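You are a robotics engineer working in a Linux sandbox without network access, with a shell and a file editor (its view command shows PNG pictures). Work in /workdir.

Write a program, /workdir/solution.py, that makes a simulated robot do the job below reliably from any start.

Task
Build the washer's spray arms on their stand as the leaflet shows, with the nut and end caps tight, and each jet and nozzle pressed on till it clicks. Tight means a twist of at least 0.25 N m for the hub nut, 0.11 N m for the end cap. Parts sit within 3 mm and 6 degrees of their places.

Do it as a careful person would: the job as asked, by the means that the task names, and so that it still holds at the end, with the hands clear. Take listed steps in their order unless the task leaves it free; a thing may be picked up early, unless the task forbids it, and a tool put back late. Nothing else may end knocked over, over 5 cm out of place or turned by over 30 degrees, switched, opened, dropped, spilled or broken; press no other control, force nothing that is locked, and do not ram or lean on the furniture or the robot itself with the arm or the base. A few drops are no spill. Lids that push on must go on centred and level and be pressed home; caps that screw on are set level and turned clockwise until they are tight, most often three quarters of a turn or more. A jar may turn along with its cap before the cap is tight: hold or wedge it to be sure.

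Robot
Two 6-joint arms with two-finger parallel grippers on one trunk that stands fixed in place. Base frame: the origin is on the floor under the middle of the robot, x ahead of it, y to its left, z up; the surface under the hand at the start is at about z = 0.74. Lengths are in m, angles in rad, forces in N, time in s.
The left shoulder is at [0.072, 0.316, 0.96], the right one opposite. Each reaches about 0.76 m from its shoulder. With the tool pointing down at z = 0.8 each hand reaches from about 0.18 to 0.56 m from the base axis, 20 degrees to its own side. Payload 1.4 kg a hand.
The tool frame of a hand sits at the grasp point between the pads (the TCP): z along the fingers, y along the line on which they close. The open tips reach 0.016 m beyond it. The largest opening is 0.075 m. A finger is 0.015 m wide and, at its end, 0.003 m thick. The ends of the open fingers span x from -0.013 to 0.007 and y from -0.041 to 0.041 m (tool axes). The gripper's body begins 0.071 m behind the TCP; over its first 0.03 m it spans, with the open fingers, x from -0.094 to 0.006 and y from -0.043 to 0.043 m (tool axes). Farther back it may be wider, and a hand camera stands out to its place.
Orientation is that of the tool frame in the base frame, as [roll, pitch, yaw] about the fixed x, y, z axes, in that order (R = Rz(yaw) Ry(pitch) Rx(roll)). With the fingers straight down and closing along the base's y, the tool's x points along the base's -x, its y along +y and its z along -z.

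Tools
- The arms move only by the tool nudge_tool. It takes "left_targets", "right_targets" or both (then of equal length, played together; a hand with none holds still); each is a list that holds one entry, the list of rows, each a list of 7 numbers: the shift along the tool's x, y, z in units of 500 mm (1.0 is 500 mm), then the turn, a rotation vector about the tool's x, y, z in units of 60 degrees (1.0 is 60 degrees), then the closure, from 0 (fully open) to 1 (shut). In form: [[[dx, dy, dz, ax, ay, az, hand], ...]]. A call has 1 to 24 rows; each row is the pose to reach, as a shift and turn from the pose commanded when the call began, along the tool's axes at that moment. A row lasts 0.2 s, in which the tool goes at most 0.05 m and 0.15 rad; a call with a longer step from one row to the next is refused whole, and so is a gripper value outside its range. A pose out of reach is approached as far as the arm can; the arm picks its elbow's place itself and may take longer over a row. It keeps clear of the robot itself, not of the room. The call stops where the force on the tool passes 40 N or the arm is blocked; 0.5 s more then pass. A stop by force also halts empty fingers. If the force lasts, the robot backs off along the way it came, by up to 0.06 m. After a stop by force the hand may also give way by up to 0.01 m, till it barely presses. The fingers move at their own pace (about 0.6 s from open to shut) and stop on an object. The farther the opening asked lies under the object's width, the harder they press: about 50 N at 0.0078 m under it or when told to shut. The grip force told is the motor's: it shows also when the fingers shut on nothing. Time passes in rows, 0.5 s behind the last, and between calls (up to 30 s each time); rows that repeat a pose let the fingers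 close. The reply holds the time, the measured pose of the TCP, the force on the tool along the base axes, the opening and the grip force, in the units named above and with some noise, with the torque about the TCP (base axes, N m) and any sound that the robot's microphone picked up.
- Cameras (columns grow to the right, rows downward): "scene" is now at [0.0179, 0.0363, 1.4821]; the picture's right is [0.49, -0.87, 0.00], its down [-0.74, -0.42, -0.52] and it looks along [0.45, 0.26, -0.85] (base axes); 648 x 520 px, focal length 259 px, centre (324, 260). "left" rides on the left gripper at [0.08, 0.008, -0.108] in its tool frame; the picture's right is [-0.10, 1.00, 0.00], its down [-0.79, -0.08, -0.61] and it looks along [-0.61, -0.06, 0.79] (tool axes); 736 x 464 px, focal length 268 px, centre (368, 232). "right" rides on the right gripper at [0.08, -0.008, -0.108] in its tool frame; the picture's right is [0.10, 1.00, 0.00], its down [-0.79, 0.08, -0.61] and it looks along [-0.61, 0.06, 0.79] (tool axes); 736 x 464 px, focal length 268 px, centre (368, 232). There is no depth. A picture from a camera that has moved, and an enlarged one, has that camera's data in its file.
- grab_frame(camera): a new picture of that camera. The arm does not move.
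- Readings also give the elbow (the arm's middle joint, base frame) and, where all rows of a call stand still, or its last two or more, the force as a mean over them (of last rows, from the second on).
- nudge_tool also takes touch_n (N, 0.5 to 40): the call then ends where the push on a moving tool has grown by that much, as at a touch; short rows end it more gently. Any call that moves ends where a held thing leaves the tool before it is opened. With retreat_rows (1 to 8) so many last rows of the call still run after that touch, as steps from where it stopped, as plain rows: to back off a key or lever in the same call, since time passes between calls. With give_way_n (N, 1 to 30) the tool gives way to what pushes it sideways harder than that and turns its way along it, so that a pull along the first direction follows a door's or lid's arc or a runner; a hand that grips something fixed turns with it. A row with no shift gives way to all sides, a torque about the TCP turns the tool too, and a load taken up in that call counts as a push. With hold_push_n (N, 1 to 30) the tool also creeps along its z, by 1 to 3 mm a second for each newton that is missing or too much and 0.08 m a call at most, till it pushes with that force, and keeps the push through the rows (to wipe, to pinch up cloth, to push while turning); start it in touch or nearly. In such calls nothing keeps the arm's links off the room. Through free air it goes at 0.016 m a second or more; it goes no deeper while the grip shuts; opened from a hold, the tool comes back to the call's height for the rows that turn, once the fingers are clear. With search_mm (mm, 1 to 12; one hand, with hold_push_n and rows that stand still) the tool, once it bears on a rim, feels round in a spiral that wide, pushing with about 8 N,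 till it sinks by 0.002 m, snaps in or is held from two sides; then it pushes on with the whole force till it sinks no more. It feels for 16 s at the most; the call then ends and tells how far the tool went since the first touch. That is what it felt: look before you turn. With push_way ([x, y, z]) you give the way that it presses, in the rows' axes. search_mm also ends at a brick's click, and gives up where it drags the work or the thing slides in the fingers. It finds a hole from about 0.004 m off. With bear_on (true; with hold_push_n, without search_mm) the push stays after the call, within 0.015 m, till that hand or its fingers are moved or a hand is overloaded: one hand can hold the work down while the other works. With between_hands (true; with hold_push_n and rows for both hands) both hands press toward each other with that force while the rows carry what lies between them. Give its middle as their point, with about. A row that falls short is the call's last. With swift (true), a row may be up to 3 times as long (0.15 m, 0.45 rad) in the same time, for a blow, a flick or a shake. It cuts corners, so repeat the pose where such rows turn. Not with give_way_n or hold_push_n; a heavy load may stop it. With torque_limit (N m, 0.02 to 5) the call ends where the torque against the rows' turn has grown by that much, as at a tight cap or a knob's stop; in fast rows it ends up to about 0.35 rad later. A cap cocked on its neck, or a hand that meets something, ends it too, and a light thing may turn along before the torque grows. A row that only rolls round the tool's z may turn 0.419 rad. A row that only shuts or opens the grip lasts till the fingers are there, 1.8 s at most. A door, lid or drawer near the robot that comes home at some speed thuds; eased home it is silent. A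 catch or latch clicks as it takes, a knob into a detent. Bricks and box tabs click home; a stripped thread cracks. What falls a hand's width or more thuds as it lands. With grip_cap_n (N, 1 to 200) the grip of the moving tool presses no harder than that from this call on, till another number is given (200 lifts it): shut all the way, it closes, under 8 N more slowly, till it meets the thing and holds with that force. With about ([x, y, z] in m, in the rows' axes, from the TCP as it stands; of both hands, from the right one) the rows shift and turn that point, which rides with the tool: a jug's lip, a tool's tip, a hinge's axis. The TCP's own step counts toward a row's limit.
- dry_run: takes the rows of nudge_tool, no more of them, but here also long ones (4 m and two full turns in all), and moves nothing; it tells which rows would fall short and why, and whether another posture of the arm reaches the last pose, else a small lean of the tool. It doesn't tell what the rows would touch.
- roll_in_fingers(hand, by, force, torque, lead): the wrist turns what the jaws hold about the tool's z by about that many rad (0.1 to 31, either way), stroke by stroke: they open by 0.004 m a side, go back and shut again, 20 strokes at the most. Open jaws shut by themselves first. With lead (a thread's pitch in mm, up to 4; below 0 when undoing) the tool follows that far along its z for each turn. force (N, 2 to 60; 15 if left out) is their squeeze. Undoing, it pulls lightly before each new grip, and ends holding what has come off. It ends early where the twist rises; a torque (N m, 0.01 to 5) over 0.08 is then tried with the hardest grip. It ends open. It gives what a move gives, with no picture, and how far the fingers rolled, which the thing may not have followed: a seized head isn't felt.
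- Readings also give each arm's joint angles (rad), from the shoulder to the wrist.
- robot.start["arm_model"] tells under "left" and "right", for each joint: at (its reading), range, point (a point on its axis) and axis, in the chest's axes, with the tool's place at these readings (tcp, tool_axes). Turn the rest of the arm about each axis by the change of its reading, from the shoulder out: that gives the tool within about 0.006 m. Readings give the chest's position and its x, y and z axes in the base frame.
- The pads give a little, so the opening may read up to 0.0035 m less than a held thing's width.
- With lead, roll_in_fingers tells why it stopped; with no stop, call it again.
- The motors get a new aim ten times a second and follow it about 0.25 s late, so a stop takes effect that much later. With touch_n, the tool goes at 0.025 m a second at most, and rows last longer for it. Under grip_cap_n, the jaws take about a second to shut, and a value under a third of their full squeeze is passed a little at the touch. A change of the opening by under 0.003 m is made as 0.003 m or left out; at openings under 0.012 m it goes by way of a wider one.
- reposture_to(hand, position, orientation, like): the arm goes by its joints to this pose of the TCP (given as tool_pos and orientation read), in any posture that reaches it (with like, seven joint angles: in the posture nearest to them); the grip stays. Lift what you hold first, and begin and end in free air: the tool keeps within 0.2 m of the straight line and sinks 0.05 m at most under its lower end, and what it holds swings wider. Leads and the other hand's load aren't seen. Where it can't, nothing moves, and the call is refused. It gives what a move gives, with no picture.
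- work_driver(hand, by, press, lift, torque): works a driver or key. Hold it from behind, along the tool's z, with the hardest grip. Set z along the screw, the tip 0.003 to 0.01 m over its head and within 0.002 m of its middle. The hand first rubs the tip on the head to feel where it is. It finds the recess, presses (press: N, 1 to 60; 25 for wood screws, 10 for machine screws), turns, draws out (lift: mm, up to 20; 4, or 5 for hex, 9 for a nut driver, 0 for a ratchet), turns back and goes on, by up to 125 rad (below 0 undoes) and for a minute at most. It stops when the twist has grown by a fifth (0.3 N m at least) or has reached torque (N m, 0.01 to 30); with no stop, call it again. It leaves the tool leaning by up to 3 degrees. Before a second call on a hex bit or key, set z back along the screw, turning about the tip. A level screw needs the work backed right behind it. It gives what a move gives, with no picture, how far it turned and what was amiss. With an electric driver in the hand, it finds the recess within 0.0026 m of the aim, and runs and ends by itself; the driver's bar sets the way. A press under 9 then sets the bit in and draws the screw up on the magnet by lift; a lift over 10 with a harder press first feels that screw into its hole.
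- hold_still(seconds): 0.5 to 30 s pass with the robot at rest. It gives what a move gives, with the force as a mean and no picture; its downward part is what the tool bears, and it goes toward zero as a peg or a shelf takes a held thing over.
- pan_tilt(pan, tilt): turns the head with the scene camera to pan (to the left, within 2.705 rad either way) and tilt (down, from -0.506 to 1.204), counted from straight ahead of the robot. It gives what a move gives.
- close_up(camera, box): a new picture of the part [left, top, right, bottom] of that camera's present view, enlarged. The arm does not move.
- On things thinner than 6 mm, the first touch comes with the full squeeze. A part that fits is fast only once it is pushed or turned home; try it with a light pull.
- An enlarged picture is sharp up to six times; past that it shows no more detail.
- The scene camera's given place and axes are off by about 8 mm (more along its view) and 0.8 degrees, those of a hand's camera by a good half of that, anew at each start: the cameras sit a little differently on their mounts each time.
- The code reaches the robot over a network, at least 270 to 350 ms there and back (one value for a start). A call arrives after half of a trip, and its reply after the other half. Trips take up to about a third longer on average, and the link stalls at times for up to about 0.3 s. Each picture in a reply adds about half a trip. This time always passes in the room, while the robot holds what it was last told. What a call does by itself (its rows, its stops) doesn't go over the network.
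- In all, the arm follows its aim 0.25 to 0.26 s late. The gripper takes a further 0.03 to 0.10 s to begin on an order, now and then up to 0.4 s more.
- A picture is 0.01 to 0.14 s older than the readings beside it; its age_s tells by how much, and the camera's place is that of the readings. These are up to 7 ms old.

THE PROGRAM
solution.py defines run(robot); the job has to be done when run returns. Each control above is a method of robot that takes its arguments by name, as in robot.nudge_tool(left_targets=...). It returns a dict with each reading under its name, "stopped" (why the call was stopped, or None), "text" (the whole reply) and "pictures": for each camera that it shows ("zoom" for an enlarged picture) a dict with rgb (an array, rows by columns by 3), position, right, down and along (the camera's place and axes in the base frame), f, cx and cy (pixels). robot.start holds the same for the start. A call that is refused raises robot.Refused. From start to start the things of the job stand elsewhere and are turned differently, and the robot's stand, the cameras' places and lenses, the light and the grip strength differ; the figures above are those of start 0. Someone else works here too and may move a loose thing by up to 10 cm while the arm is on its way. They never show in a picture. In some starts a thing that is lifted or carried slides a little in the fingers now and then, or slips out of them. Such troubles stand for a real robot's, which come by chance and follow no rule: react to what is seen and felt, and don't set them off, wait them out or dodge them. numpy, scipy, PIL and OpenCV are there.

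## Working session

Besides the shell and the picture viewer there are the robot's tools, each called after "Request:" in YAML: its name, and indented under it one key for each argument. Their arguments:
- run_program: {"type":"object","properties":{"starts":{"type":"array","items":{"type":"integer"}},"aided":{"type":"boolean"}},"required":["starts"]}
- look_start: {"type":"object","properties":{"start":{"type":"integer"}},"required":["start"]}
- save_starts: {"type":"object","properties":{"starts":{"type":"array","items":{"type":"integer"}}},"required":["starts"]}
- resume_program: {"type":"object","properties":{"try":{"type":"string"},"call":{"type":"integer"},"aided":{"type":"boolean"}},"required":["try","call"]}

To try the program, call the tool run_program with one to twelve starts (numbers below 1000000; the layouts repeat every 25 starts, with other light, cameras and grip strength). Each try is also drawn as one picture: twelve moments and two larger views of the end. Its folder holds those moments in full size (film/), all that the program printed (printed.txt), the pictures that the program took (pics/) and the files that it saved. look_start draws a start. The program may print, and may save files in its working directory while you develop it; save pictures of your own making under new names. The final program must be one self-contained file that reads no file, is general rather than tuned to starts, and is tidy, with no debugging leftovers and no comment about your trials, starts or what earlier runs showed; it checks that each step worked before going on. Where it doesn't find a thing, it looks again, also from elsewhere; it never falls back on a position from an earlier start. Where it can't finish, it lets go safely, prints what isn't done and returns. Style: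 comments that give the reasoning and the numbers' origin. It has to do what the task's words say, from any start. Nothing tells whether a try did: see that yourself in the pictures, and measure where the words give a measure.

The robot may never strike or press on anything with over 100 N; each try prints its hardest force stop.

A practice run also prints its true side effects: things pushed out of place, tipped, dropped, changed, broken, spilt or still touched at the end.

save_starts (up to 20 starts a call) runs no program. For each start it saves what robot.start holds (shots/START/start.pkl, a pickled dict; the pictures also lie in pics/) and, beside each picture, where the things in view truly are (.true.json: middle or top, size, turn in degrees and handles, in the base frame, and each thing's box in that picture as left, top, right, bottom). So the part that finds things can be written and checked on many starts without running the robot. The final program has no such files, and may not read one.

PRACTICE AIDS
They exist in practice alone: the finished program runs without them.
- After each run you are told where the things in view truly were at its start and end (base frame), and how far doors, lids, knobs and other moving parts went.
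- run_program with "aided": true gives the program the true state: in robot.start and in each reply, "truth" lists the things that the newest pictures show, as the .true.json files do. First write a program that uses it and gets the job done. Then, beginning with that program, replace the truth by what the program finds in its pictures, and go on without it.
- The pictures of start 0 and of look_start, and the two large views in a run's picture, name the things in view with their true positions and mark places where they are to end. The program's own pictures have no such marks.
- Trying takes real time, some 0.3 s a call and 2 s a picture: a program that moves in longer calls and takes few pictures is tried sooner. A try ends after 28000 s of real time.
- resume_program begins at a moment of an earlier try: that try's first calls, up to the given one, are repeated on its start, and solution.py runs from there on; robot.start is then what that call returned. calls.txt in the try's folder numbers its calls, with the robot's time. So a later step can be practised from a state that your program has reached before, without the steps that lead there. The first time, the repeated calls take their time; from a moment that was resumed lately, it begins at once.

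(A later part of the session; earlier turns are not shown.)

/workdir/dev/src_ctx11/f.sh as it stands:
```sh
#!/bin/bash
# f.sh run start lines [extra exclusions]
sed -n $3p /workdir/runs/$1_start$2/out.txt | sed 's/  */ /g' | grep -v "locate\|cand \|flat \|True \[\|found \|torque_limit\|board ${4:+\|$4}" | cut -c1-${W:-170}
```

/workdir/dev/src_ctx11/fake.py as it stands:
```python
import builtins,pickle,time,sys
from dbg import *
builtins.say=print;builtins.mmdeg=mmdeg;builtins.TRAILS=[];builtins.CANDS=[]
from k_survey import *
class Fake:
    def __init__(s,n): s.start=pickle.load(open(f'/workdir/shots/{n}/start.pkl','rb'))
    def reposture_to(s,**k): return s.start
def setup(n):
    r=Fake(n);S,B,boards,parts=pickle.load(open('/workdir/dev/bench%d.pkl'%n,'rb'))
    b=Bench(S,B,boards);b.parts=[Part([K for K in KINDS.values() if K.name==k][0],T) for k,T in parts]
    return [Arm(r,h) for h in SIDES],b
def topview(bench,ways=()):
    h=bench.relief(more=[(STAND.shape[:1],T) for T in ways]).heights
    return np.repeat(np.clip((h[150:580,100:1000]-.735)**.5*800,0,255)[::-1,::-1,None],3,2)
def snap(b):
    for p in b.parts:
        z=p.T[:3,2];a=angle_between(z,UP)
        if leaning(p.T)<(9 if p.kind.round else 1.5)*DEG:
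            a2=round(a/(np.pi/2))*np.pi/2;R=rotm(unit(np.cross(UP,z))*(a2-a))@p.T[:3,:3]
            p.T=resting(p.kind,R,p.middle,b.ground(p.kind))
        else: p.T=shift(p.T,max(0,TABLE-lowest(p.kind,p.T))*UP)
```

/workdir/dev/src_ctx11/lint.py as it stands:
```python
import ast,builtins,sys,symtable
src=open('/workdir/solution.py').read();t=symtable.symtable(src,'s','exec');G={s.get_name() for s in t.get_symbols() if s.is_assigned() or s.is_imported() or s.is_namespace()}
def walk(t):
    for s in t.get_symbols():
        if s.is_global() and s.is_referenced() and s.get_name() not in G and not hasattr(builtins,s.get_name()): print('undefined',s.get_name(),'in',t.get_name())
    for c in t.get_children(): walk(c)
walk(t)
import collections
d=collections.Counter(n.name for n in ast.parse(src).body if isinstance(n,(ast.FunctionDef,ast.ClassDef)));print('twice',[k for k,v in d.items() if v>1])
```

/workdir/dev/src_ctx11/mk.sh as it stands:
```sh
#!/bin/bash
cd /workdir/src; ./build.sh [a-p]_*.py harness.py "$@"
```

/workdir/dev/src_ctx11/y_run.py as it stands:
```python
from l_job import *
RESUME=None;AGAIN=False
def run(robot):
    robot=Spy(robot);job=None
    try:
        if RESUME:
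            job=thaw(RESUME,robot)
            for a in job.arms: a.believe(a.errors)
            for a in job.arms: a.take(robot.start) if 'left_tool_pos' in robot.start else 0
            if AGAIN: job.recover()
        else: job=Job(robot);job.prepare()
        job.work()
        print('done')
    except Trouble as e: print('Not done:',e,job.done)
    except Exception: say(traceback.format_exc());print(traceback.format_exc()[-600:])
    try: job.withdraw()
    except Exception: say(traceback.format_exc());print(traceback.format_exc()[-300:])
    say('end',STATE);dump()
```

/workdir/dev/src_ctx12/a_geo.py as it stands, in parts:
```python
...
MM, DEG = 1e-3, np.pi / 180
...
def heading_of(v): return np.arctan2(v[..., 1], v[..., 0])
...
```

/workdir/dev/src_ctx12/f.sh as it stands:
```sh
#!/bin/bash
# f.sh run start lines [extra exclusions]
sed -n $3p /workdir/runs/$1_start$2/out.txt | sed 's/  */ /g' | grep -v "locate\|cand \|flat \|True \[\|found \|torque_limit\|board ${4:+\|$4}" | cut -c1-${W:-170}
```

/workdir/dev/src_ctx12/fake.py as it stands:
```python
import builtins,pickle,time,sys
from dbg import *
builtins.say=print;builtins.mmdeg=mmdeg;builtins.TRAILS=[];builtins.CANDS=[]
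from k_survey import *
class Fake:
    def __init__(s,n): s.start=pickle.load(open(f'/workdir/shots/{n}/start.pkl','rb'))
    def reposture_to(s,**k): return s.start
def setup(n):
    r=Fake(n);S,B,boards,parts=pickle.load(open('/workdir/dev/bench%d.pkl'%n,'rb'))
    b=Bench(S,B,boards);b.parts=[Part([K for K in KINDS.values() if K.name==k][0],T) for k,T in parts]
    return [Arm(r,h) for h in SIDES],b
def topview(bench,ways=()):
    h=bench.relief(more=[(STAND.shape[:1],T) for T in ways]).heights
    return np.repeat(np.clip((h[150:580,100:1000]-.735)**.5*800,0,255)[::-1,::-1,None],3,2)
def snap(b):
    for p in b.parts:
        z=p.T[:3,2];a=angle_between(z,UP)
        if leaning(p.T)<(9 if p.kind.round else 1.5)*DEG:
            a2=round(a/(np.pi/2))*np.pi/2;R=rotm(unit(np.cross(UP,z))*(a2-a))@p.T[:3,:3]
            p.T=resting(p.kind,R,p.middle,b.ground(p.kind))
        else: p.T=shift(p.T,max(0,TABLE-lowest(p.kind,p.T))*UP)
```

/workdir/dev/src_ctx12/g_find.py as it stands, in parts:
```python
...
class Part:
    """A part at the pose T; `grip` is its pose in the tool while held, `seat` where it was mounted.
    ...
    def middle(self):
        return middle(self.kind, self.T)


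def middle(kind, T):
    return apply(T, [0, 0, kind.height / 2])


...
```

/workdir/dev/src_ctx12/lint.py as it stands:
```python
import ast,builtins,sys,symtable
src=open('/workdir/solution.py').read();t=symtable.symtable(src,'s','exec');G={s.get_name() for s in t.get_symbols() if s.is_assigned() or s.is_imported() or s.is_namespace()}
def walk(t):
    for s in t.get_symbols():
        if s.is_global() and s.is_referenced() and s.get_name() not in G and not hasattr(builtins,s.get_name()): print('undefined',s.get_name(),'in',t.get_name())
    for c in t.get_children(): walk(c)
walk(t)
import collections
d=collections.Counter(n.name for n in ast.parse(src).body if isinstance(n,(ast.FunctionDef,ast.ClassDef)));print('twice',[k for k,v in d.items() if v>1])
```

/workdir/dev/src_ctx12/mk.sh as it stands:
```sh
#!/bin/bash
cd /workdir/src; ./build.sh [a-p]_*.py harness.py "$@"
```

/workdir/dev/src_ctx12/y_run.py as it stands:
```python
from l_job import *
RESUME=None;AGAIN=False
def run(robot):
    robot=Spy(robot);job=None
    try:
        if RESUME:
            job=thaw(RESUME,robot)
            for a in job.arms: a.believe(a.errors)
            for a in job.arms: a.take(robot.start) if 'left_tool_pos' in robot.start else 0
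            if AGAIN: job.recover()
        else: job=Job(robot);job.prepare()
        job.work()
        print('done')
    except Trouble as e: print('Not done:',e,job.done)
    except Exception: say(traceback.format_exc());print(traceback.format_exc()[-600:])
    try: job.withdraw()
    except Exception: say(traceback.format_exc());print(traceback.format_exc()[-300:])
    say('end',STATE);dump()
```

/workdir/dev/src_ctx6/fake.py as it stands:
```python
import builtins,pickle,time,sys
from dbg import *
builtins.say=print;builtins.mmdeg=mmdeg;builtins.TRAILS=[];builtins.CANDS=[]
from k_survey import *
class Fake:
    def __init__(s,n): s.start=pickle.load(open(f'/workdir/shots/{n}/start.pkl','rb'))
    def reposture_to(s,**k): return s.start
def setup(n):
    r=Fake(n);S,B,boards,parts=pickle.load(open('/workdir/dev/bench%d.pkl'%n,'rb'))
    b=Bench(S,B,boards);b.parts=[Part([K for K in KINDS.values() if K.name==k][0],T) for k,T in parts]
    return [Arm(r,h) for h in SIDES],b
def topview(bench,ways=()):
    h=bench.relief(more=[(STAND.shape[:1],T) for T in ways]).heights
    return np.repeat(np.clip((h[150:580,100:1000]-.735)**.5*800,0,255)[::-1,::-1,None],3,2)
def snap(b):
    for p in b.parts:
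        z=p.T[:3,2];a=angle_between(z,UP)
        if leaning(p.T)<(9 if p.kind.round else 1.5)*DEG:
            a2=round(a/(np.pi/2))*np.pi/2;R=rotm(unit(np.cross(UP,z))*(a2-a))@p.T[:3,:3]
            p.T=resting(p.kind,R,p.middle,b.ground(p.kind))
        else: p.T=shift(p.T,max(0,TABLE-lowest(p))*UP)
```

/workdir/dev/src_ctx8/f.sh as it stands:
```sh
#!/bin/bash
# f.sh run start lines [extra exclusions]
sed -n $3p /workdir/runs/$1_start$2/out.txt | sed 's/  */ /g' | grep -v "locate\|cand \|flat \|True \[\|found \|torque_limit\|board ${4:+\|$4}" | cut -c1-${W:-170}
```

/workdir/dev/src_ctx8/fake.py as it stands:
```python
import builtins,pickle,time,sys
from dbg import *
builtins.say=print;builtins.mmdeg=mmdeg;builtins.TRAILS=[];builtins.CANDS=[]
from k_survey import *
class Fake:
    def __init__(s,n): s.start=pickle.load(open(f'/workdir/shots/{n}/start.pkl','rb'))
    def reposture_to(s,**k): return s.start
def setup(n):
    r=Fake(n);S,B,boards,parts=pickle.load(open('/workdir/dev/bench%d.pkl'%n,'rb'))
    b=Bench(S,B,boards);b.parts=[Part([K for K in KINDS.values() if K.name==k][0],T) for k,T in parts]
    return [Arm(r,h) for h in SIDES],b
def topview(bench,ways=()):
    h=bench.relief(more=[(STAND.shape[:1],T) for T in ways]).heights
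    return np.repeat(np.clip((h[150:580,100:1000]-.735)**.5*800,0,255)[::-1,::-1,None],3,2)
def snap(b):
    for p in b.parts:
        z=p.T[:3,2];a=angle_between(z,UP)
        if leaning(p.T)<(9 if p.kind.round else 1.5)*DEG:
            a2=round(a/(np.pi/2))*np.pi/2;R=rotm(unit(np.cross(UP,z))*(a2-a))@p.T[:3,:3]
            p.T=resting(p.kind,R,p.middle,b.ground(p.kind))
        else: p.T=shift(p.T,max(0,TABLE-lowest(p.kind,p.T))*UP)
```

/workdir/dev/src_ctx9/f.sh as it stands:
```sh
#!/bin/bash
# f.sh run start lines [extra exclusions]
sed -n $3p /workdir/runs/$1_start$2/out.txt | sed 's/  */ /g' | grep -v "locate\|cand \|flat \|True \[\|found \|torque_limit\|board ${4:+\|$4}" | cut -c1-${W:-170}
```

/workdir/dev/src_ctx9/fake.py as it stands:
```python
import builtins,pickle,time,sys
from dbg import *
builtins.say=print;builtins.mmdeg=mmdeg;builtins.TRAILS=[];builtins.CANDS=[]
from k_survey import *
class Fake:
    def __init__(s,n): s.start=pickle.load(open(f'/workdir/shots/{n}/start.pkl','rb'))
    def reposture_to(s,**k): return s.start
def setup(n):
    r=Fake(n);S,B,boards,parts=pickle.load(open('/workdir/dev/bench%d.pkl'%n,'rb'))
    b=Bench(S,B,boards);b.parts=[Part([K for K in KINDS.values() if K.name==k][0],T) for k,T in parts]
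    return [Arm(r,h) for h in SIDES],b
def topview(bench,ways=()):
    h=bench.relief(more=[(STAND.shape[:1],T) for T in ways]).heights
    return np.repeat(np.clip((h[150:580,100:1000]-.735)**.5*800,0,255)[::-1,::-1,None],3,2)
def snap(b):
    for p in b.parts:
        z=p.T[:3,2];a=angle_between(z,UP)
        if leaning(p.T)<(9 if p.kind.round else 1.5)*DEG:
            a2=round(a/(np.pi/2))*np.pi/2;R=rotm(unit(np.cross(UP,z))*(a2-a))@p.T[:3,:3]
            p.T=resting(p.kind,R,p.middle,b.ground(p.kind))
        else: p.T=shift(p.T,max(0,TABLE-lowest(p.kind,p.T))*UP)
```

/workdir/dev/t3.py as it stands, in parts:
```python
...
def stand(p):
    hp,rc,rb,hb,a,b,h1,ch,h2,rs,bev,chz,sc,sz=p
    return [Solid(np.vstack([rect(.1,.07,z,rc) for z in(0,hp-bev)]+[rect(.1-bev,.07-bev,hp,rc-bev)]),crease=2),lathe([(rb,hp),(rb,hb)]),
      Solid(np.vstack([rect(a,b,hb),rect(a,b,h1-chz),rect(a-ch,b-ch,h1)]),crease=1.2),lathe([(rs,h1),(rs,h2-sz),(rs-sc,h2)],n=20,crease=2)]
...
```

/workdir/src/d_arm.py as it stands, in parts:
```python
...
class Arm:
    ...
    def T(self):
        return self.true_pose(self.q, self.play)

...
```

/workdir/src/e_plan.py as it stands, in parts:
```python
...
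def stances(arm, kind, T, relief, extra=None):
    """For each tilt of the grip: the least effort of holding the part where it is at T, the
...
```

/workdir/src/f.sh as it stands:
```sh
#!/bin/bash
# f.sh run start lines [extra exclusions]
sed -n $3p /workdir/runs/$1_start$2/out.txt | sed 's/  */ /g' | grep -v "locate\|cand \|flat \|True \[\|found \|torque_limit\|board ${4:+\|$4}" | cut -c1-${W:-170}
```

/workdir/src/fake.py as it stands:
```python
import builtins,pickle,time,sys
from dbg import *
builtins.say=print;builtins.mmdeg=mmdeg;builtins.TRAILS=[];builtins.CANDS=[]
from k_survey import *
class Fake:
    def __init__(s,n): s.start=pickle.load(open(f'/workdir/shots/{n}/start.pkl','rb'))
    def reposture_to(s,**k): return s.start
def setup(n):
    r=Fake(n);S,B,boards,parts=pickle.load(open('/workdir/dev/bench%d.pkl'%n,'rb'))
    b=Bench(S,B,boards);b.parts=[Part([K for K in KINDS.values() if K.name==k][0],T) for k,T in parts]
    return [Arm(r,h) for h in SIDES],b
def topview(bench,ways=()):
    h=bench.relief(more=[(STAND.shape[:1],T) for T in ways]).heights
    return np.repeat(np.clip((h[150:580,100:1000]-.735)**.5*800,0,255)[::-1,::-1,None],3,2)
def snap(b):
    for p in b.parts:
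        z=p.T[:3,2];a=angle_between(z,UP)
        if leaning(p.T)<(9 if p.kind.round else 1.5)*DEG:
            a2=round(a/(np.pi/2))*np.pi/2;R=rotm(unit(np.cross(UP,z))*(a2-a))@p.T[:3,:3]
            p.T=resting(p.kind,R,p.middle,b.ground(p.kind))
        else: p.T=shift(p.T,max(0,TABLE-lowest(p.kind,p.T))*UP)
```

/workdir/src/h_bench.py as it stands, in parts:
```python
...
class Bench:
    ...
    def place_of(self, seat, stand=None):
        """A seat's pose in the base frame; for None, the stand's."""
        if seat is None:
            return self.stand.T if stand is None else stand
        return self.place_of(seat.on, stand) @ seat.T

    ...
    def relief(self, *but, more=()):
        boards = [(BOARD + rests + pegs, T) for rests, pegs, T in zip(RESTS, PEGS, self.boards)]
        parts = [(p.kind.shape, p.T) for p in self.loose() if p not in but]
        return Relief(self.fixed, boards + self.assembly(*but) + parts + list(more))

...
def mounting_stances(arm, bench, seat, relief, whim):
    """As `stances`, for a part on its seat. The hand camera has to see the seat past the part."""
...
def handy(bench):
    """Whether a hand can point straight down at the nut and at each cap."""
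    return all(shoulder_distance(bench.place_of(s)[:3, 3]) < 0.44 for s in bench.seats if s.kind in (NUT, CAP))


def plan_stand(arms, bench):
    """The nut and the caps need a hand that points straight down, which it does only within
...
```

```bash
cd /workdir/src && W=150 ./f.sh 035 7 '370,403' 'settle '; echo; W=150 ./f.sh 035 12 '250,284' 'settle '; echo; W=150 ./f.sh 035 12 '645,660' 'settle '; echo;  W=150 ./f.sh 035 12 '700,732' 'settle '
```

```text
 hover hub nut 0.75 [-0.8 -2.4 -0.6 0.2 0. -0.2]
 settled [ 0.9 -0.8 0. -0.3 -0.8 0. ] high 6.4
 dip 6.4 -> [-1.2 1.1 -0.3] [-2.0, 2.1, 3.5]
 shut 0.0368 56.6 [-1.1 1. -0.4 0.4 0.9 1.1]
 grip hub nut 0.69 0.9 change [-0.7 0.4 0.3 0.1 0.1 -0.1] middle [-2.5 0.4 12.4] width 0.0368
 guide [0.66, 0.64] [0.66, 0.82] [ 0.3 -0.6 -2.7 -1.3 -0.2 -0.1] sd [0.2 0.1 0.3 0.3 0.2 0.1]
 post 0.62 [-0.9 0.5 -0.2 0. -0. -0.2]
 grip hub nut 0.69 0.89 change [ 0.5 -0.5 -0.2 -0.1 0.2 -0.2] middle [-2. -0. 12.2] width 0.0368
 settled [ 0. 0.2 0. 0.7 -1.4 0. ] high 7.8
 guide [0.68] [0.86] [ 1.6 1. 0.6 -0.5 -0.1 0.3] sd [0.2 0.1 0.2 0.2 0.3 0.1]
 post 0.37 [-0.1 -0.5 0. 0. 0. 1.1]
 settled [-0.2 -0.3 0. 0.2 -1.5 0. ] high 10.0
 dip 19.0 -> [ 1.7 1. 11.6] [-6.4, -3.2, 8.8]
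 dip 11.6 -> [ 2.3 1. 10.2] [-5.2, -1.6, 15.1]
 entered [ 2.3 1. 17.7] [-5.2, -1.6, 15.1] 0.0368
 NOT ON 0
 guide [0.64] [0.8] [-1.3 -0.1 -1.2 0.1 -0.3 0.3] sd [0.2 0.1 0.3 0.2 0.2 0.1]
 post 0.76 [ 0.1 0.4 0.2 0.1 0. -0.7]
 grip hub nut 0.68 0.94 change [ 1. -0. -0.5 0.1 4.6 -0.1] middle [-1.7 0. 11.9] width 0.0368
 settled [-1.3 -0.9 0. 0.5 -1.3 0. ] high 8.1
 guide [0.65] [0.78] [ 0.5 -0.2 -1.1 -1. -0.1 0. ] sd [0.2 0.1 0.2 0.2 0.2 0.1]
 post 0.57 [-0.8 0.3 -0.3 0. -0. -0.3]
 settled [-1. -0.5 0. -0.4 -1.8 0. ] high 10.4
 dip 19.4 -> [-0.4 -0.5 3.8] [-4.8, -2.1, 3.0]
 dip 3.8 -> [-0.2 -0.9 3.5] [-7.0, -2.8, 5.5]

 hover wash arm 0.57 [-0.1 -1.5 -2.1 -0.3 -0.1 -0.3]
 settled [-0.6 -0.7 0. 0.5 -0. -0.5] high 13.3
 dip 13.3 -> [0.8 0.6 1.4] [0.2, -0.1, 3.4]
 dip 1.4 -> [0.4 0.3 0.6] [-5.8, -4.7, 0.7]
 shut 0.0476 52.8 [ 0.5 0.4 0.5 -0.6 0. 0.4]
 grip wash arm 0.58 0.78 change [ 1.2 0.5 -0.1 -0.5 0.6 0.1] middle [ 2.5 0.4 13. ] width 0.0476
 guide [0.83] [0.9] [ 4.5 0.6 1.1 -0.1 -0.2 -0.3] sd [0.4 0.2 0.3 0.1 0.1 0.1]
 grip wash arm 0.62 0.86 change [-0.3 -0.1 0.2 0.2 -0.3 -0.1] middle [ 2.2 0.3 13.2] width 0.0476
 settled [ 0.9 1.6 0. 0.7 -1. 0.2] high 7.6
 guide [0.98] [0.99] [-4.8 5.5 1.3 -0.9 -1.2 0.8] sd [0.2 0.4 0.2 0.2 0.3 0.1]
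 settled [-0.4 -0.2 0. 0. -2.3 -0.8] high 7.3
 guide [0.98] [0.99] [-0. 0.3 -0.6 -0.3 -0. -0.1] sd [0.8 1.2 0.3 0.4 0.4 0.2]
 settled [-0.3 0.1 0. -0.3 -2.4 -0.9] high 7.8
 dip 16.8 -> [-0.1 -0.5 7.8] [-3.6, -1.8, 4.5]
 dip 7.8 -> [ 0.2 -1.6 6.8] [-7.3, -3.1, 7.8]
 entered [ 0.2 -1.6 48.8] [-7.3, -3.1, 7.8] 0.0476
 NOT ON 0
 guide [0.87] [0.93] [ 4.3 -5.5 1.1 -0.1 -0.2 -0.7] sd [0.4 0.2 0.4 0.1 0.1 0.1]
 grip wash arm 0.64 0.87 change [ 0. -0.1 -0. 0. -0. -0. ] middle [ 2.3 0.2 13.1] width 0.0476
 settled [ 0.8 0.5 0. 0.1 -0.7 1.6] high 8.4
 guide [0.67] [1.0] [-0.7 0.2 0.2 0.3 0.5 -0.1] sd [0.8 1.7 1.1 0.4 0.3 0.2]
 settled [ 0. 0.9 0. 0.3 -0. 2. ] high 9.1
 dip 18.1 -> [-1.1 -1.8 3.5] [-1.6, -1.9, 0.7]
 dip 3.5 -> [-0.5 -1.4 -1. ] [0.1, -0.9, 0.2]
 entered [-0.5 -1.4 41. ] [0.1, -0.9, 0.2] 0.0476
 lowered [ 0.1 -0. -1.1] [1.0, 0.6, 1.1] 0.0476
 guide [0.85] [0.83] [-0.7 -0.9 -1.2 -0.5 -0.2 0.1] sd [0.2 0.2 0.1 0.1 0.1 0.1]
 mounted wash arm 0.73 0.7 [ 0.3 -0.2 -1.4 0. 0.4 -0.1] [0.65 0.69 0.67 0.6 0.65 0.47 0.28 0.14 0.21 0.21 0.2 0.14 0.11 0.07 0.11 0.14 0.12]

 grip jet 0.9 0.99 change [-0. 0.3 -0.2 -0.4 -0.1 0.5] middle [ 3.2 0.2 14.6] width 0.0175
 grip jet 0.85 0.91 change [-0.5 -0.3 0. -0.1 -0.2 0.1] middle [ 2.7 -0.1 14.7] width 0.0175
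 dip 6.9 -> [-4.8 3.2 1. ] [-0.5, -0.4, 4.3]
 put [-4.6 3.1 1.1 0.5 0.8 -0.2]
 inspect jet 0.97 [ 0.3 1.1 -1.5] [-0.0125 -0.0063 0.9999] ground 0.7383
 plan jet 3.8 right tilts [5, 5] roomy 1 1 to None
 hover jet 0.96 [ 3. -2.4 0.1 0.1 -0.2 -0. ]
 settled [-0.7 -1.1 0. 0.4 -0.1 0. ] high 9.8
 dip 9.8 -> [1.4 1.6 1. ] [-4.1, -3.3, 2.7]
 shut 0.0 40.6 [ 1.4 1.7 1. -0.2 -0. 2. ]
SETBACK the fingers missed the jet [('fill', 2446), ('fetch', 2392), ('pick', 1643)]
=== checkpoint setback call 708 t 1570
 truth [('arm stand', [0.361, -0.177, 0.802], 0), ('bearing ring', [0.362, -0.176, 0.784], 0), ('wash arm', [0.361, -0.176, 0.804], 0), ('arm spacer',

 guide [0.71, 0.69] [0.71, 0.76] [ 2.8 1. -0.3 0. 0.4 -1.6] sd [0.1 0.1 0.2 0.2 0.2 0.1]
 grip jet 0.83 0.85 change [-0. 0.1 0.6 0.3 0.6 0. ] middle [-1. 0.4 8.2] width 0.0179
 settled [ 0.1 0.5 0. 1. -1.1 0. ] high 9.4
 guide [0.62, 0.66, 0.63, 0.63, 0.58, 0.56, 0.44, 0.31] [0.64, 0.57, 0.6, 0.64, 0.62, 0.57, 0.59, 0.51] [-4. 1.7 1.7 -0. -0.1 -1.4] sd [0.1 0.1 0.3 0.
 settled [-0.1 0.3 0. 0.7 -1.1 0. ] high 8.2
 guide [0.62, 0.62, 0.61, 0.6, 0.59, 0.58, 0.5, 0.4] [0.55, 0.56, 0.65, 0.59, 0.62, 0.6, 0.7, 0.47] [ 1.2 -0.1 1. 0.4 0.2 0.5] sd [0.1 0.1 0.2 0.2 0.2
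 settled [ 0.8 -0.1 0. 1.1 -0.8 0. ] high 7.3
 dip 14.3 -> [-1.8 -0.8 4.3] [-1.4, -1.4, 5.9]
 dip 4.3 -> [-1.8 -0.7 4. ] [-3.2, -2.6, 7.9]
 entered [-1.8 -0.7 4. ] [-3.2, -2.6, 7.9] 0.0179
 bear 5 [ 331.1 -127. 815.4] [2.2, -0.2, 10.5] 0.0179
 bear 9 [ 330.7 -126.9 815.2] [1.0, 0.1, 12.5] 0.0179
 bear 13 [ 330.1 -126.9 814.8] [-0.1, 0.2, 16.2] 0.0179
 bear 17 [ 329.9 -127.2 814.2] [0.5, 1.0, 19.8] 0.0179
 bear 21 [ 328.3 -128.3 812.5] [-0.6, -1.0, 23.4] 0.0179
 bear 26 [ 326.5 -129.1 809.2] [0.1, 1.5, 27.1] 0.0179
 bear 31 [ 326.3 -129.3 808.7] [0.0, 1.2, 33.5] 0.0179
 NOT ON 0
 guide [0.65, 0.64, 0.59] [0.62, 0.71, 0.84] [ 2.6 -1.8 -0.7 0.1 0.1 2.1] sd [0.1 0.1 0.2 0.2 0.2 0.1]
 grip jet 0.81 0.88 change [ 0.1 -0.1 -0.2 1.4 0.9 0.1] middle [-1.1 0.5 8. ] width 0.0179
 settled [ 0.3 0. 0. 0.6 -0.8 0. ] high 6.8
 guide [0.63, 0.66, 0.63, 0.59, 0.57] [0.58, 0.59, 0.58, 0.6, 0.86] [-0.2 0.8 -0.6 0.6 -0.2 0.1] sd [0.1 0.1 0.2 0.2 0.1 0.1]
 settled [ 0.1 -0.2 0. 1.1 -1.3 0. ] high 8.0
 dip 15.0 -> [-0.5 -0.2 1.9] [-1.5, -1.2, 2.3]
 dip 1.9 -> [-0.4 -0.1 1.2] [-1.5, -1.5, 3.6]
 entered [-0.4 -0.1 1.2] [-1.5, -1.5, 3.6] 0.0179
 bear 5 [ 334.4 -127.8 808.7] [1.3, 1.0, 8.2] 0.0179
```

```bash
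cd /workdir/src && cat > t59.py <<'E'
from fake import *
import builtins
builtins.say=lambda *a:None
for n in range(20):
    arms,b=setup(n);snap(b);arms[0].other,arms[1].other=arms[::-1]
    no=[(p.kind.name,p.middle[:2].round(2).tolist()) for p in b.parts if not any(np.isfinite(stances(a,p.kind,p.T,b.relief(p))[0]).any() for a in arms)]
    if not handy(b):
        arm,grip,way=plan_stand(arms,b);b.stand.T=way[-1]
    b.parts=[]
    for s in b.seats: s.part=Part(s.kind,b.place_of(s));s.part.seat=s
    out=[]
    for s in b.seats:
        rel=b.relief(*[t.part for t in b.seats[b.seats.index(s):]])
        c=min(mounting_stances(a,b,s,rel,None)[0].min() for a in arms)
        out.append(round(c,1))
    print(n,b.stand.T[:2,3].round(2),round(heading_of(b.stand.T[:3,0])/DEG),'minx',round(min(b.place_of(s)[0,3] for s in b.seats),3),max(out),no,flush=True)
E
time python t59.py
```

```text
0 [0.36 0.21] 109 minx 0.247 1.5 [('nozzle', [0.7, -0.21]), ('bearing ring', [0.69, 0.63])]
1 [0.36 0.07] 103 minx 0.244 1.1 []
2 [0.36 0.1 ] 100 minx 0.243 1.5 []
3 [0.37 0.11] 86 minx 0.251 1.5 []
4 [0.35 0.11] 43 minx 0.239 1.1 [('nozzle', [0.72, -0.07])]
5 [0.36 0.14] -159 minx 0.218 1.8 []
6 [0.35 0.43] 136 minx 0.241 1.3 [('end cap', [0.32, 1.1])]
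7 [ 0.35 -0.19] 67 minx 0.241 1.3 []
8 [ 0.34 -0.16] 54 minx 0.243 1.4 [('jet', [0.74, 0.28]), ('nozzle', [0.75, -0.46])]
9 [0.35 0.2 ] 111 minx 0.239 1.6 []
10 [0.35 0.19] 38 minx 0.23 1.5 []
11 [0.34 0.11] 117 minx 0.234 1.2 []
12 [ 0.35 -0.16] 125 minx 0.253 1.2 []
13 [ 0.37 -0.21] 135 minx 0.262 1.2 [('nozzle', [0.7, -0.64])]
14 [0.35 0.14] 20 minx 0.207 2.6 [('jet', [0.74, 0.51])]
15 [0.35 0.12] 52 minx 0.256 1.1 []
16 [0.35 0.12] 50 minx 0.252 1.4 []
17 [0.35 0.15] 41 minx 0.236 1.4 []
18 [0.35 0.08] 50 minx 0.252 1.1 []
19 [0.35 0.11] 50 minx 0.252 1.3 []
real	0m51.534s
user	0m45.516s
sys	0m4.361s
```

```bash
cd /workdir/src && ./mk.sh y_run.py; python lint.py
```

```text
twice []
```

Request:
run_program:
  starts: [6,10,17,18,19,31,33,39]
  aided: true

```text
start 6: the program ran to its end; ended at 1024 s after 397 calls; force stops 0; side effects: none; picture: runs/036_start6/film.png
truly, at the start (base frame, m): arm stand middle [0.388, 0.434, 0.802], turned 140.0 degrees; bearing ring middle [0.18, 0.854, 0.752], turned -86.0 degrees; wash arm middle [0.216, 0.626, 0.772], turned 45.0 degrees; arm spacer middle [0.671, 0.159, 0.756], turned -132.0 degrees; rinse arm middle [0.541, 0.301, 0.768], turned 45.0 degrees; thrust washer middle [0.605, 0.18, 0.76], turned -45.0 degrees; hub nut middle [0.392, 0.137, 0.75], turned -94.0 degrees; end cap middle [0.024, 0.645, 0.757], turned 91.0 degrees; end cap middle [0.074, 0.668, 0.757], turned -45.0 degrees; wash jet middle [0.02, 0.541, 0.751], turned 55.0 degrees; wash jet middle [0.117, 0.619, 0.757], turned -45.0 degrees; wash jet middle [0.193, 0.691, 0.757], turned 76.0 degrees; wash jet middle [0.105, 0.749, 0.757], turned 33.0 degrees; rinse nozzle middle [0.426, 0.175, 0.757], turned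 148.0 degrees; rinse nozzle middle [0.53, 0.205, 0.757], turned -45.0 degrees; rinse nozzle middle [0.561, 0.239, 0.757], turned 64.0 degrees
truly, at the end (base frame, m): arm stand middle [0.388, 0.434, 0.802], turned 140.0 degrees; wash arm middle [0.387, 0.434, 0.804], turned -40.0 degrees; arm spacer middle [0.386, 0.433, 0.818], turned -150.0 degrees; rinse arm middle [0.556, 0.287, 0.77], turned 41.0 degrees; thrust washer middle [0.605, 0.18, 0.76], turned -45.0 degrees; hub nut middle [0.392, 0.137, 0.75], turned -94.0 degrees; end cap middle [0.024, 0.645, 0.757], turned 91.0 degrees; end cap middle [0.074, 0.668, 0.757], turned -45.0 degrees; wash jet middle [0.02, 0.541, 0.751], turned 55.0 degrees; wash jet middle [0.117, 0.619, 0.757], turned -45.0 degrees; wash jet middle [0.193, 0.691, 0.757], turned 76.0 degrees; wash jet middle [0.105, 0.749, 0.757], turned 33.0 degrees; rinse nozzle middle [0.426, 0.175, 0.757], turned 149.0 degrees; rinse nozzle middle [0.53, 0.205, 0.757], turned -45.0 degrees; rinse nozzle middle [0.561, 0.239, 0.757], turned 64.0 degrees; rinse nozzle middle [0.752, 0.332, 0.757], turned 175.0 degrees
Setback: the fingers missed the end cap
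Setback: the rinse arm is not where it was
Setback: the rinse arm is not where it was
Setback: the rinse arm is not where it was
Setback: the rinse arm is not where it was
Setback: found no rinse arm
Setback: found no rinse arm
Setback: the rinse arm is not where it was
Not done: too many setbacks 3

start 10: the program ran to its end; ended at 1823 s after 880 calls; force stops 0; side effects: none; picture: runs/036_start10/film.png
truly, at the start (base frame, m): arm stand middle [0.463, 0.146, 0.802], turned 18.0 degrees; bearing ring middle [0.643, 0.547, 0.752], turned -105.0 degrees; wash arm middle [0.545, 0.39, 0.772], turned 0.0 degrees; arm spacer middle [0.729, -0.158, 0.755], turned -141.0 degrees; rinse arm middle [0.545, -0.07, 0.768], turned 0.0 degrees; thrust washer middle [0.505, -0.2, 0.76], turned -90.0 degrees; hub nut middle [0.343, -0.078, 0.75], turned -6.0 degrees; end cap middle [0.224, 0.411, 0.75], turned 1.0 degrees; end cap middle [0.475, 0.52, 0.757], turned -90.0 degrees; wash jet middle [0.253, 0.469, 0.749], turned -170.0 degrees; wash jet middle [0.47, 0.455, 0.757], turned -90.0 degrees; wash jet middle [0.53, 0.455, 0.757], turned -90.0 degrees; wash jet middle [0.567, 0.618, 0.749], turned 81.0 degrees; rinse nozzle middle [0.442, -0.026, 0.749], turned -173.0 degrees; rinse nozzle middle [0.492, -0.159, 0.757], turned -71.0 degrees; rinse nozzle middle [0.555, -0.153, 0.757], turned -168.0 degrees
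truly, at the end (base frame, m): arm stand middle [0.356, 0.191, 0.802], turned 38.0 degrees; bearing ring middle [0.355, 0.19, 0.784], turned 138.0 degrees; wash arm middle [0.356, 0.19, 0.804], turned 37.0 degrees; arm spacer middle [0.355, 0.192, 0.818], turned 6.0 degrees; rinse arm middle [0.356, 0.191, 0.838], turned -54.0 degrees; thrust washer middle [0.356, 0.19, 0.843], turned 2.0 degrees; hub nut middle [0.356, 0.191, 0.855], turned -73.0 degrees; end cap middle [0.235, 0.098, 0.818], turned -116.0 degrees; end cap middle [0.476, 0.282, 0.818], turned -171.0 degrees; wash jet middle [0.277, 0.131, 0.818], turned -45.0 degrees; wash jet middle [0.314, 0.159, 0.818], turned -74.0 degrees; wash jet middle [0.397, 0.222, 0.818], turned 8.0 degrees; wash jet middle [0.434, 0.25, 0.818], turned -67.0 degrees; rinse nozzle middle [0.425, 0.095, 0.851], turned -44.0 degrees; rinse nozzle middle [0.392, 0.141, 0.851], turned -83.0 degrees; rinse nozzle middle [0.32, 0.241, 0.851], turned -155.0 degrees
Setback: the fingers missed the jet
done

start 17: the program ran to its end; ended at 1678 s after 810 calls; force stops 0; side effects: none; picture: runs/036_start17/film.png
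truly, at the start (base frame, m): arm stand middle [0.542, 0.146, 0.802], turned -158.0 degrees; bearing ring middle [0.523, 0.532, 0.751], turned -99.0 degrees; wash arm middle [0.545, 0.34, 0.772], turned 0.0 degrees; arm spacer middle [0.729, -0.187, 0.755], turned -41.0 degrees; rinse arm middle [0.535, -0.087, 0.762], turned 26.0 degrees; thrust washer middle [0.505, -0.25, 0.76], turned -90.0 degrees; hub nut middle [0.341, -0.043, 0.75], turned 104.0 degrees; end cap middle [0.41, 0.47, 0.757], turned -90.0 degrees; end cap middle [0.475, 0.47, 0.757], turned -90.0 degrees; wash jet middle [0.41, 0.405, 0.757], turned -90.0 degrees; wash jet middle [0.47, 0.405, 0.757], turned -90.0 degrees; wash jet middle [0.53, 0.405, 0.757], turned -90.0 degrees; wash jet middle [0.585, 0.495, 0.757], turned 125.0 degrees; rinse nozzle middle [0.463, -0.258, 0.757], turned -56.0 degrees; rinse nozzle middle [0.515, -0.212, 0.757], turned 85.0 degrees; rinse nozzle middle [0.564, -0.221, 0.757], turned -46.0 degrees
truly, at the end (base frame, m): arm stand middle [0.376, 0.16, 0.802], turned -144.0 degrees; bearing ring middle [0.377, 0.16, 0.784], turned -118.0 degrees; wash arm middle [0.376, 0.16, 0.804], turned 34.0 degrees; arm spacer middle [0.376, 0.16, 0.818], turned 176.0 degrees; rinse arm middle [0.376, 0.16, 0.838], turned 124.0 degrees; thrust washer middle [0.376, 0.161, 0.843], turned -64.0 degrees; hub nut middle [0.376, 0.16, 0.855], turned 21.0 degrees; end cap middle [0.25, 0.076, 0.818], turned -165.0 degrees; end cap middle [0.502, 0.245, 0.818], turned -136.0 degrees; wash jet middle [0.294, 0.106, 0.818], turned -150.0 degrees; wash jet middle [0.333, 0.131, 0.818], turned 145.0 degrees; wash jet middle [0.419, 0.189, 0.818], turned -149.0 degrees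; wash jet middle [0.457, 0.215, 0.818], turned 125.0 degrees; rinse nozzle middle [0.342, 0.212, 0.851], turned 50.0 degrees; rinse nozzle middle [0.441, 0.062, 0.851], turned 165.0 degrees; rinse nozzle middle [0.41, 0.108, 0.851], turned -24.0 degrees
done

start 18: the program ran to its end; ended at 1790 s after 853 calls; force stops 0; side effects: none; picture: runs/036_start18/film.png
truly, at the start (base frame, m): arm stand middle [0.543, 0.085, 0.802], turned 55.0 degrees; bearing ring middle [0.558, 0.439, 0.752], turned 142.0 degrees; wash arm middle [0.545, 0.29, 0.772], turned 0.0 degrees; arm spacer middle [0.718, -0.273, 0.757], turned 147.0 degrees; rinse arm middle [0.545, -0.17, 0.768], turned 0.0 degrees; thrust washer middle [0.505, -0.3, 0.76], turned -90.0 degrees; hub nut middle [0.334, -0.291, 0.75], turned -50.0 degrees; end cap middle [0.382, 0.424, 0.757], turned -48.0 degrees; end cap middle [0.475, 0.42, 0.757], turned -90.0 degrees; wash jet middle [0.385, 0.353, 0.757], turned -60.0 degrees; wash jet middle [0.47, 0.355, 0.757], turned -90.0 degrees; wash jet middle [0.53, 0.355, 0.757], turned -90.0 degrees; wash jet middle [0.717, 0.352, 0.757], turned -98.0 degrees; rinse nozzle middle [0.398, -0.102, 0.749], turned 28.0 degrees; rinse nozzle middle [0.58, -0.241, 0.757], turned 122.0 degrees; rinse nozzle middle [0.545, -0.237, 0.757], turned -32.0 degrees
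truly, at the end (base frame, m): arm stand middle [0.347, 0.072, 0.802], turned 44.0 degrees; bearing ring middle [0.347, 0.072, 0.784], turned 139.0 degrees; wash arm middle [0.348, 0.072, 0.804], turned 43.0 degrees; arm spacer middle [0.348, 0.071, 0.818], turned -127.0 degrees; rinse arm middle [0.347, 0.072, 0.838], turned 131.0 degrees; thrust washer middle [0.347, 0.072, 0.843], turned 9.0 degrees; hub nut middle [0.347, 0.072, 0.855], turned -28.0 degrees; end cap middle [0.237, -0.033, 0.818], turned -102.0 degrees; end cap middle [0.458, 0.176, 0.818], turned -51.0 degrees; wash jet middle [0.276, 0.004, 0.818], turned -106.0 degrees; wash jet middle [0.31, 0.036, 0.818], turned -168.0 degrees; wash jet middle [0.385, 0.108, 0.818], turned 72.0 degrees; wash jet middle [0.419, 0.139, 0.818], turned -32.0 degrees; rinse nozzle middle [0.426, -0.016, 0.852], turned 91.0 degrees; rinse nozzle middle [0.306, 0.118, 0.851], turned -179.0 degrees; rinse nozzle middle [0.388, 0.025, 0.851], turned -4.0 degrees
Setback: the left arm was stopped under its load
Setback: the fingers missed the thrust washer
done

start 19: the program ran to its end; ended at 1690 s after 801 calls; force stops 0; side effects: none; picture: runs/036_start19/film.png
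truly, at the start (base frame, m): arm stand middle [0.511, 0.15, 0.802], turned -140.0 degrees; bearing ring middle [0.561, 0.518, 0.752], turned -86.0 degrees; wash arm middle [0.545, 0.34, 0.772], turned 0.0 degrees; arm spacer middle [0.618, -0.31, 0.756], turned -100.0 degrees; rinse arm middle [0.545, -0.117, 0.768], turned -2.0 degrees; thrust washer middle [0.501, -0.246, 0.76], turned -92.0 degrees; hub nut middle [0.317, -0.113, 0.75], turned 6.0 degrees; end cap middle [0.248, 0.394, 0.75], turned -75.0 degrees; end cap middle [0.475, 0.47, 0.757], turned -90.0 degrees; wash jet middle [0.26, 0.279, 0.749], turned 106.0 degrees; wash jet middle [0.47, 0.405, 0.757], turned -90.0 degrees; wash jet middle [0.509, 0.407, 0.757], turned 169.0 degrees; wash jet middle [0.623, 0.502, 0.757], turned -132.0 degrees; rinse nozzle middle [0.376, -0.192, 0.757], turned 107.0 degrees; rinse nozzle middle [0.558, -0.186, 0.757], turned -171.0 degrees; rinse nozzle middle [0.528, -0.177, 0.757], turned -92.0 degrees
truly, at the end (base frame, m): arm stand middle [0.373, 0.132, 0.802], turned -134.0 degrees; bearing ring middle [0.372, 0.133, 0.784], turned 168.0 degrees; wash arm middle [0.373, 0.132, 0.804], turned 43.0 degrees; arm spacer middle [0.372, 0.131, 0.818], turned 8.0 degrees; rinse arm middle [0.373, 0.132, 0.838], turned -47.0 degrees; thrust washer middle [0.373, 0.131, 0.843], turned 0.0 degrees; hub nut middle [0.373, 0.132, 0.855], turned -60.0 degrees; end cap middle [0.263, 0.027, 0.818], turned 141.0 degrees; end cap middle [0.484, 0.236, 0.819], turned -168.0 degrees; wash jet middle [0.302, 0.064, 0.818], turned -49.0 degrees; wash jet middle [0.336, 0.096, 0.818], turned 29.0 degrees; wash jet middle [0.411, 0.168, 0.818], turned 108.0 degrees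; wash jet middle [0.445, 0.199, 0.818], turned -113.0 degrees; rinse nozzle middle [0.416, 0.087, 0.851], turned -128.0 degrees; rinse nozzle middle [0.331, 0.177, 0.851], turned -110.0 degrees; rinse nozzle middle [0.454, 0.045, 0.851], turned -62.0 degrees
done

start 31: the program ran to its end; ended at 2143 s after 967 calls; force stops 0; side effects: none; picture: runs/036_start31/film.png
truly, at the start (base frame, m): arm stand middle [0.388, 0.434, 0.802], turned 140.0 degrees; bearing ring middle [0.18, 0.854, 0.752], turned -86.0 degrees; wash arm middle [0.216, 0.626, 0.772], turned 45.0 degrees; arm spacer middle [0.671, 0.159, 0.756], turned -132.0 degrees; rinse arm middle [0.541, 0.301, 0.768], turned 45.0 degrees; thrust washer middle [0.605, 0.18, 0.76], turned -45.0 degrees; hub nut middle [0.392, 0.137, 0.75], turned -94.0 degrees; end cap middle [0.024, 0.645, 0.757], turned 91.0 degrees; end cap middle [0.074, 0.668, 0.757], turned -45.0 degrees; wash jet middle [0.02, 0.541, 0.751], turned 55.0 degrees; wash jet middle [0.117, 0.619, 0.757], turned -45.0 degrees; wash jet middle [0.193, 0.691, 0.757], turned 76.0 degrees; wash jet middle [0.105, 0.749, 0.757], turned 33.0 degrees; rinse nozzle middle [0.426, 0.175, 0.757], turned 148.0 degrees; rinse nozzle middle [0.53, 0.205, 0.757], turned -45.0 degrees; rinse nozzle middle [0.561, 0.239, 0.757], turned 64.0 degrees
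truly, at the end (base frame, m): arm stand middle [0.387, 0.427, 0.802], turned 135.0 degrees; wash arm middle [0.387, 0.427, 0.804], turned -44.0 degrees; rinse arm middle [0.386, 0.427, 0.838], turned 44.0 degrees; thrust washer middle [0.386, 0.426, 0.843], turned 9.0 degrees; hub nut middle [0.387, 0.427, 0.855], turned 156.0 degrees; end cap middle [0.278, 0.534, 0.818], turned 96.0 degrees; end cap middle [0.495, 0.321, 0.818], turned -159.0 degrees; wash jet middle [0.424, 0.391, 0.818], turned -137.0 degrees; wash jet middle [0.457, 0.359, 0.818], turned -52.0 degrees; wash jet middle [0.35, 0.464, 0.818], turned 37.0 degrees; rinse nozzle middle [0.426, 0.175, 0.757], turned 148.0 degrees; rinse nozzle middle [0.53, 0.205, 0.757], turned -45.0 degrees; rinse nozzle middle [0.561, 0.239, 0.757], turned 64.0 degrees; rinse nozzle middle [0.752, 0.332, 0.757], turned 175.0 degrees
Setback: found no jet
Setback: found no jet
Setback: found no jet
Setback: found no jet
Setback: found no jet
Setback: found no jet
Setback: found no jet
Not done: too many setbacks 11

start 33: the program ran to its end; ended at 2013 s after 967 calls; force stops 0; side effects: none; picture: runs/036_start33/film.png
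truly, at the start (base frame, m): arm stand middle [0.513, -0.08, 0.802], turned -150.0 degrees; bearing ring middle [0.662, 0.191, 0.752], turned 64.0 degrees; wash arm middle [0.55, 0.117, 0.772], turned 177.0 degrees; arm spacer middle [0.708, -0.39, 0.757], turned -94.0 degrees; rinse arm middle [0.545, -0.332, 0.768], turned 0.0 degrees; thrust washer middle [0.506, -0.462, 0.76], turned -90.0 degrees; hub nut middle [0.383, -0.472, 0.758], turned -12.0 degrees; end cap middle [0.41, 0.27, 0.757], turned -90.0 degrees; end cap middle [0.475, 0.27, 0.757], turned -90.0 degrees; wash jet middle [0.358, 0.256, 0.752], turned 31.0 degrees; wash jet middle [0.47, 0.205, 0.757], turned -90.0 degrees; wash jet middle [0.53, 0.205, 0.757], turned -90.0 degrees; wash jet middle [0.732, 0.287, 0.752], turned -21.0 degrees; rinse nozzle middle [0.363, -0.323, 0.749], turned -52.0 degrees; rinse nozzle middle [0.486, -0.378, 0.757], turned -87.0 degrees; rinse nozzle middle [0.551, -0.418, 0.757], turned -14.0 degrees
truly, at the end (base frame, m): arm stand middle [0.357, -0.132, 0.802], turned -107.0 degrees; bearing ring middle [0.357, -0.131, 0.784], turned 63.0 degrees; wash arm middle [0.357, -0.132, 0.804], turned 72.0 degrees; arm spacer middle [0.357, -0.132, 0.818], turned 14.0 degrees; rinse arm middle [0.357, -0.132, 0.838], turned -19.0 degrees; hub nut middle [0.357, -0.132, 0.855], turned -69.0 degrees; end cap middle [0.31, -0.276, 0.818], turned 170.0 degrees; end cap middle [0.404, 0.013, 0.818], turned -156.0 degrees; wash jet middle [0.373, -0.082, 0.818], turned 82.0 degrees; wash jet middle [0.327, -0.225, 0.818], turned 179.0 degrees; wash jet middle [0.341, -0.181, 0.818], turned 25.0 degrees; wash jet middle [0.387, -0.038, 0.818], turned -143.0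 degrees; rinse nozzle middle [0.415, -0.152, 0.851], turned -121.0 degrees; rinse nozzle middle [0.468, -0.17, 0.851], turned -90.0 degrees; rinse nozzle middle [0.298, -0.111, 0.851], turned 94.0 degrees; rinse nozzle middle [0.245, -0.093, 0.851], turned 83.0 degrees
Setback: the jet has been moved
done

start 39: the program ran to its end; ended at 1120 s after 547 calls; force stops 0; side effects: wa end0 is still touched; picture: runs/036_start39/film.png
truly, at the start (base frame, m): arm stand middle [0.468, 0.1, 0.802], turned 0.0 degrees; wash arm middle [0.545, 0.34, 0.772], turned 0.0 degrees; arm spacer middle [0.728, -0.248, 0.755], turned -82.0 degrees; rinse arm middle [0.545, -0.12, 0.768], turned 0.0 degrees; thrust washer middle [0.505, -0.25, 0.76], turned -90.0 degrees; hub nut middle [0.399, -0.223, 0.758], turned 43.0 degrees; end cap middle [0.41, 0.47, 0.757], turned -90.0 degrees; end cap middle [0.475, 0.47, 0.757], turned -90.0 degrees; wash jet middle [0.308, 0.324, 0.749], turned 5.0 degrees; wash jet middle [0.48, 0.394, 0.757], turned 3.0 degrees; wash jet middle [0.53, 0.405, 0.757], turned -90.0 degrees; rinse nozzle middle [0.446, -0.167, 0.757], turned 97.0 degrees; rinse nozzle middle [0.475, -0.202, 0.757], turned -96.0 degrees; rinse nozzle middle [0.487, -0.167, 0.757], turned 98.0 degrees; rinse nozzle middle [0.641, -0.285, 0.757], turned 149.0 degrees
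truly, at the end (base frame, m): arm stand middle [0.377, 0.16, 0.802], turned 26.0 degrees; wash arm middle [0.377, 0.16, 0.804], turned 24.0 degrees; rinse arm middle [0.377, 0.16, 0.838], turned -66.0 degrees; thrust washer middle [0.377, 0.161, 0.843], turned -64.0 degrees; hub nut middle [0.377, 0.16, 0.855], turned 52.0 degrees; end cap middle [0.238, 0.099, 0.824], turned 102.0 degrees; end cap middle [0.474, 0.47, 0.758], turned -90.0 degrees; wash jet middle [0.317, 0.457, 0.749], turned 114.0 degrees; wash jet middle [0.48, 0.394, 0.757], turned 3.0 degrees; wash jet middle [0.53, 0.405, 0.757], turned -90.0 degrees; rinse nozzle middle [0.446, -0.167, 0.757], turned 97.0 degrees; rinse nozzle middle [0.475, -0.202, 0.757], turned -96.0 degrees; rinse nozzle middle [0.487, -0.167, 0.757], turned 98.0 degrees; rinse nozzle middle [0.641, -0.285, 0.757], turned 149.0 degrees; spray arm nozzle board middle [0.545, -0.195, 0.752], turned -90.0 degrees; spray arm jet board middle [0.544, 0.415, 0.748], turned -90.0 degrees
Setback: the end cap does not go on
Setback: found no place to lay the end cap down
Setback: found no place to lay the end cap down
Setback: found no place to lay the end cap down
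Setback: found no place to lay the end cap down
Setback: found no place to lay the end cap down
Setback: found no place to lay the end cap down
Not done: too many setbacks 6
~~~~~~~~~~~~~~^^
  File "solution.py", line 2339, in free_hands
    set_down(arm, self.bench)
    ~~~~~~~~^^^^^^^^^^^^^^^^^
  File "solution.py", line 1690, in set_down
    raise Trouble('found no place to lay the %s down' % part.kind.name)
<run_path>.Trouble: found no place to lay the end cap down
```

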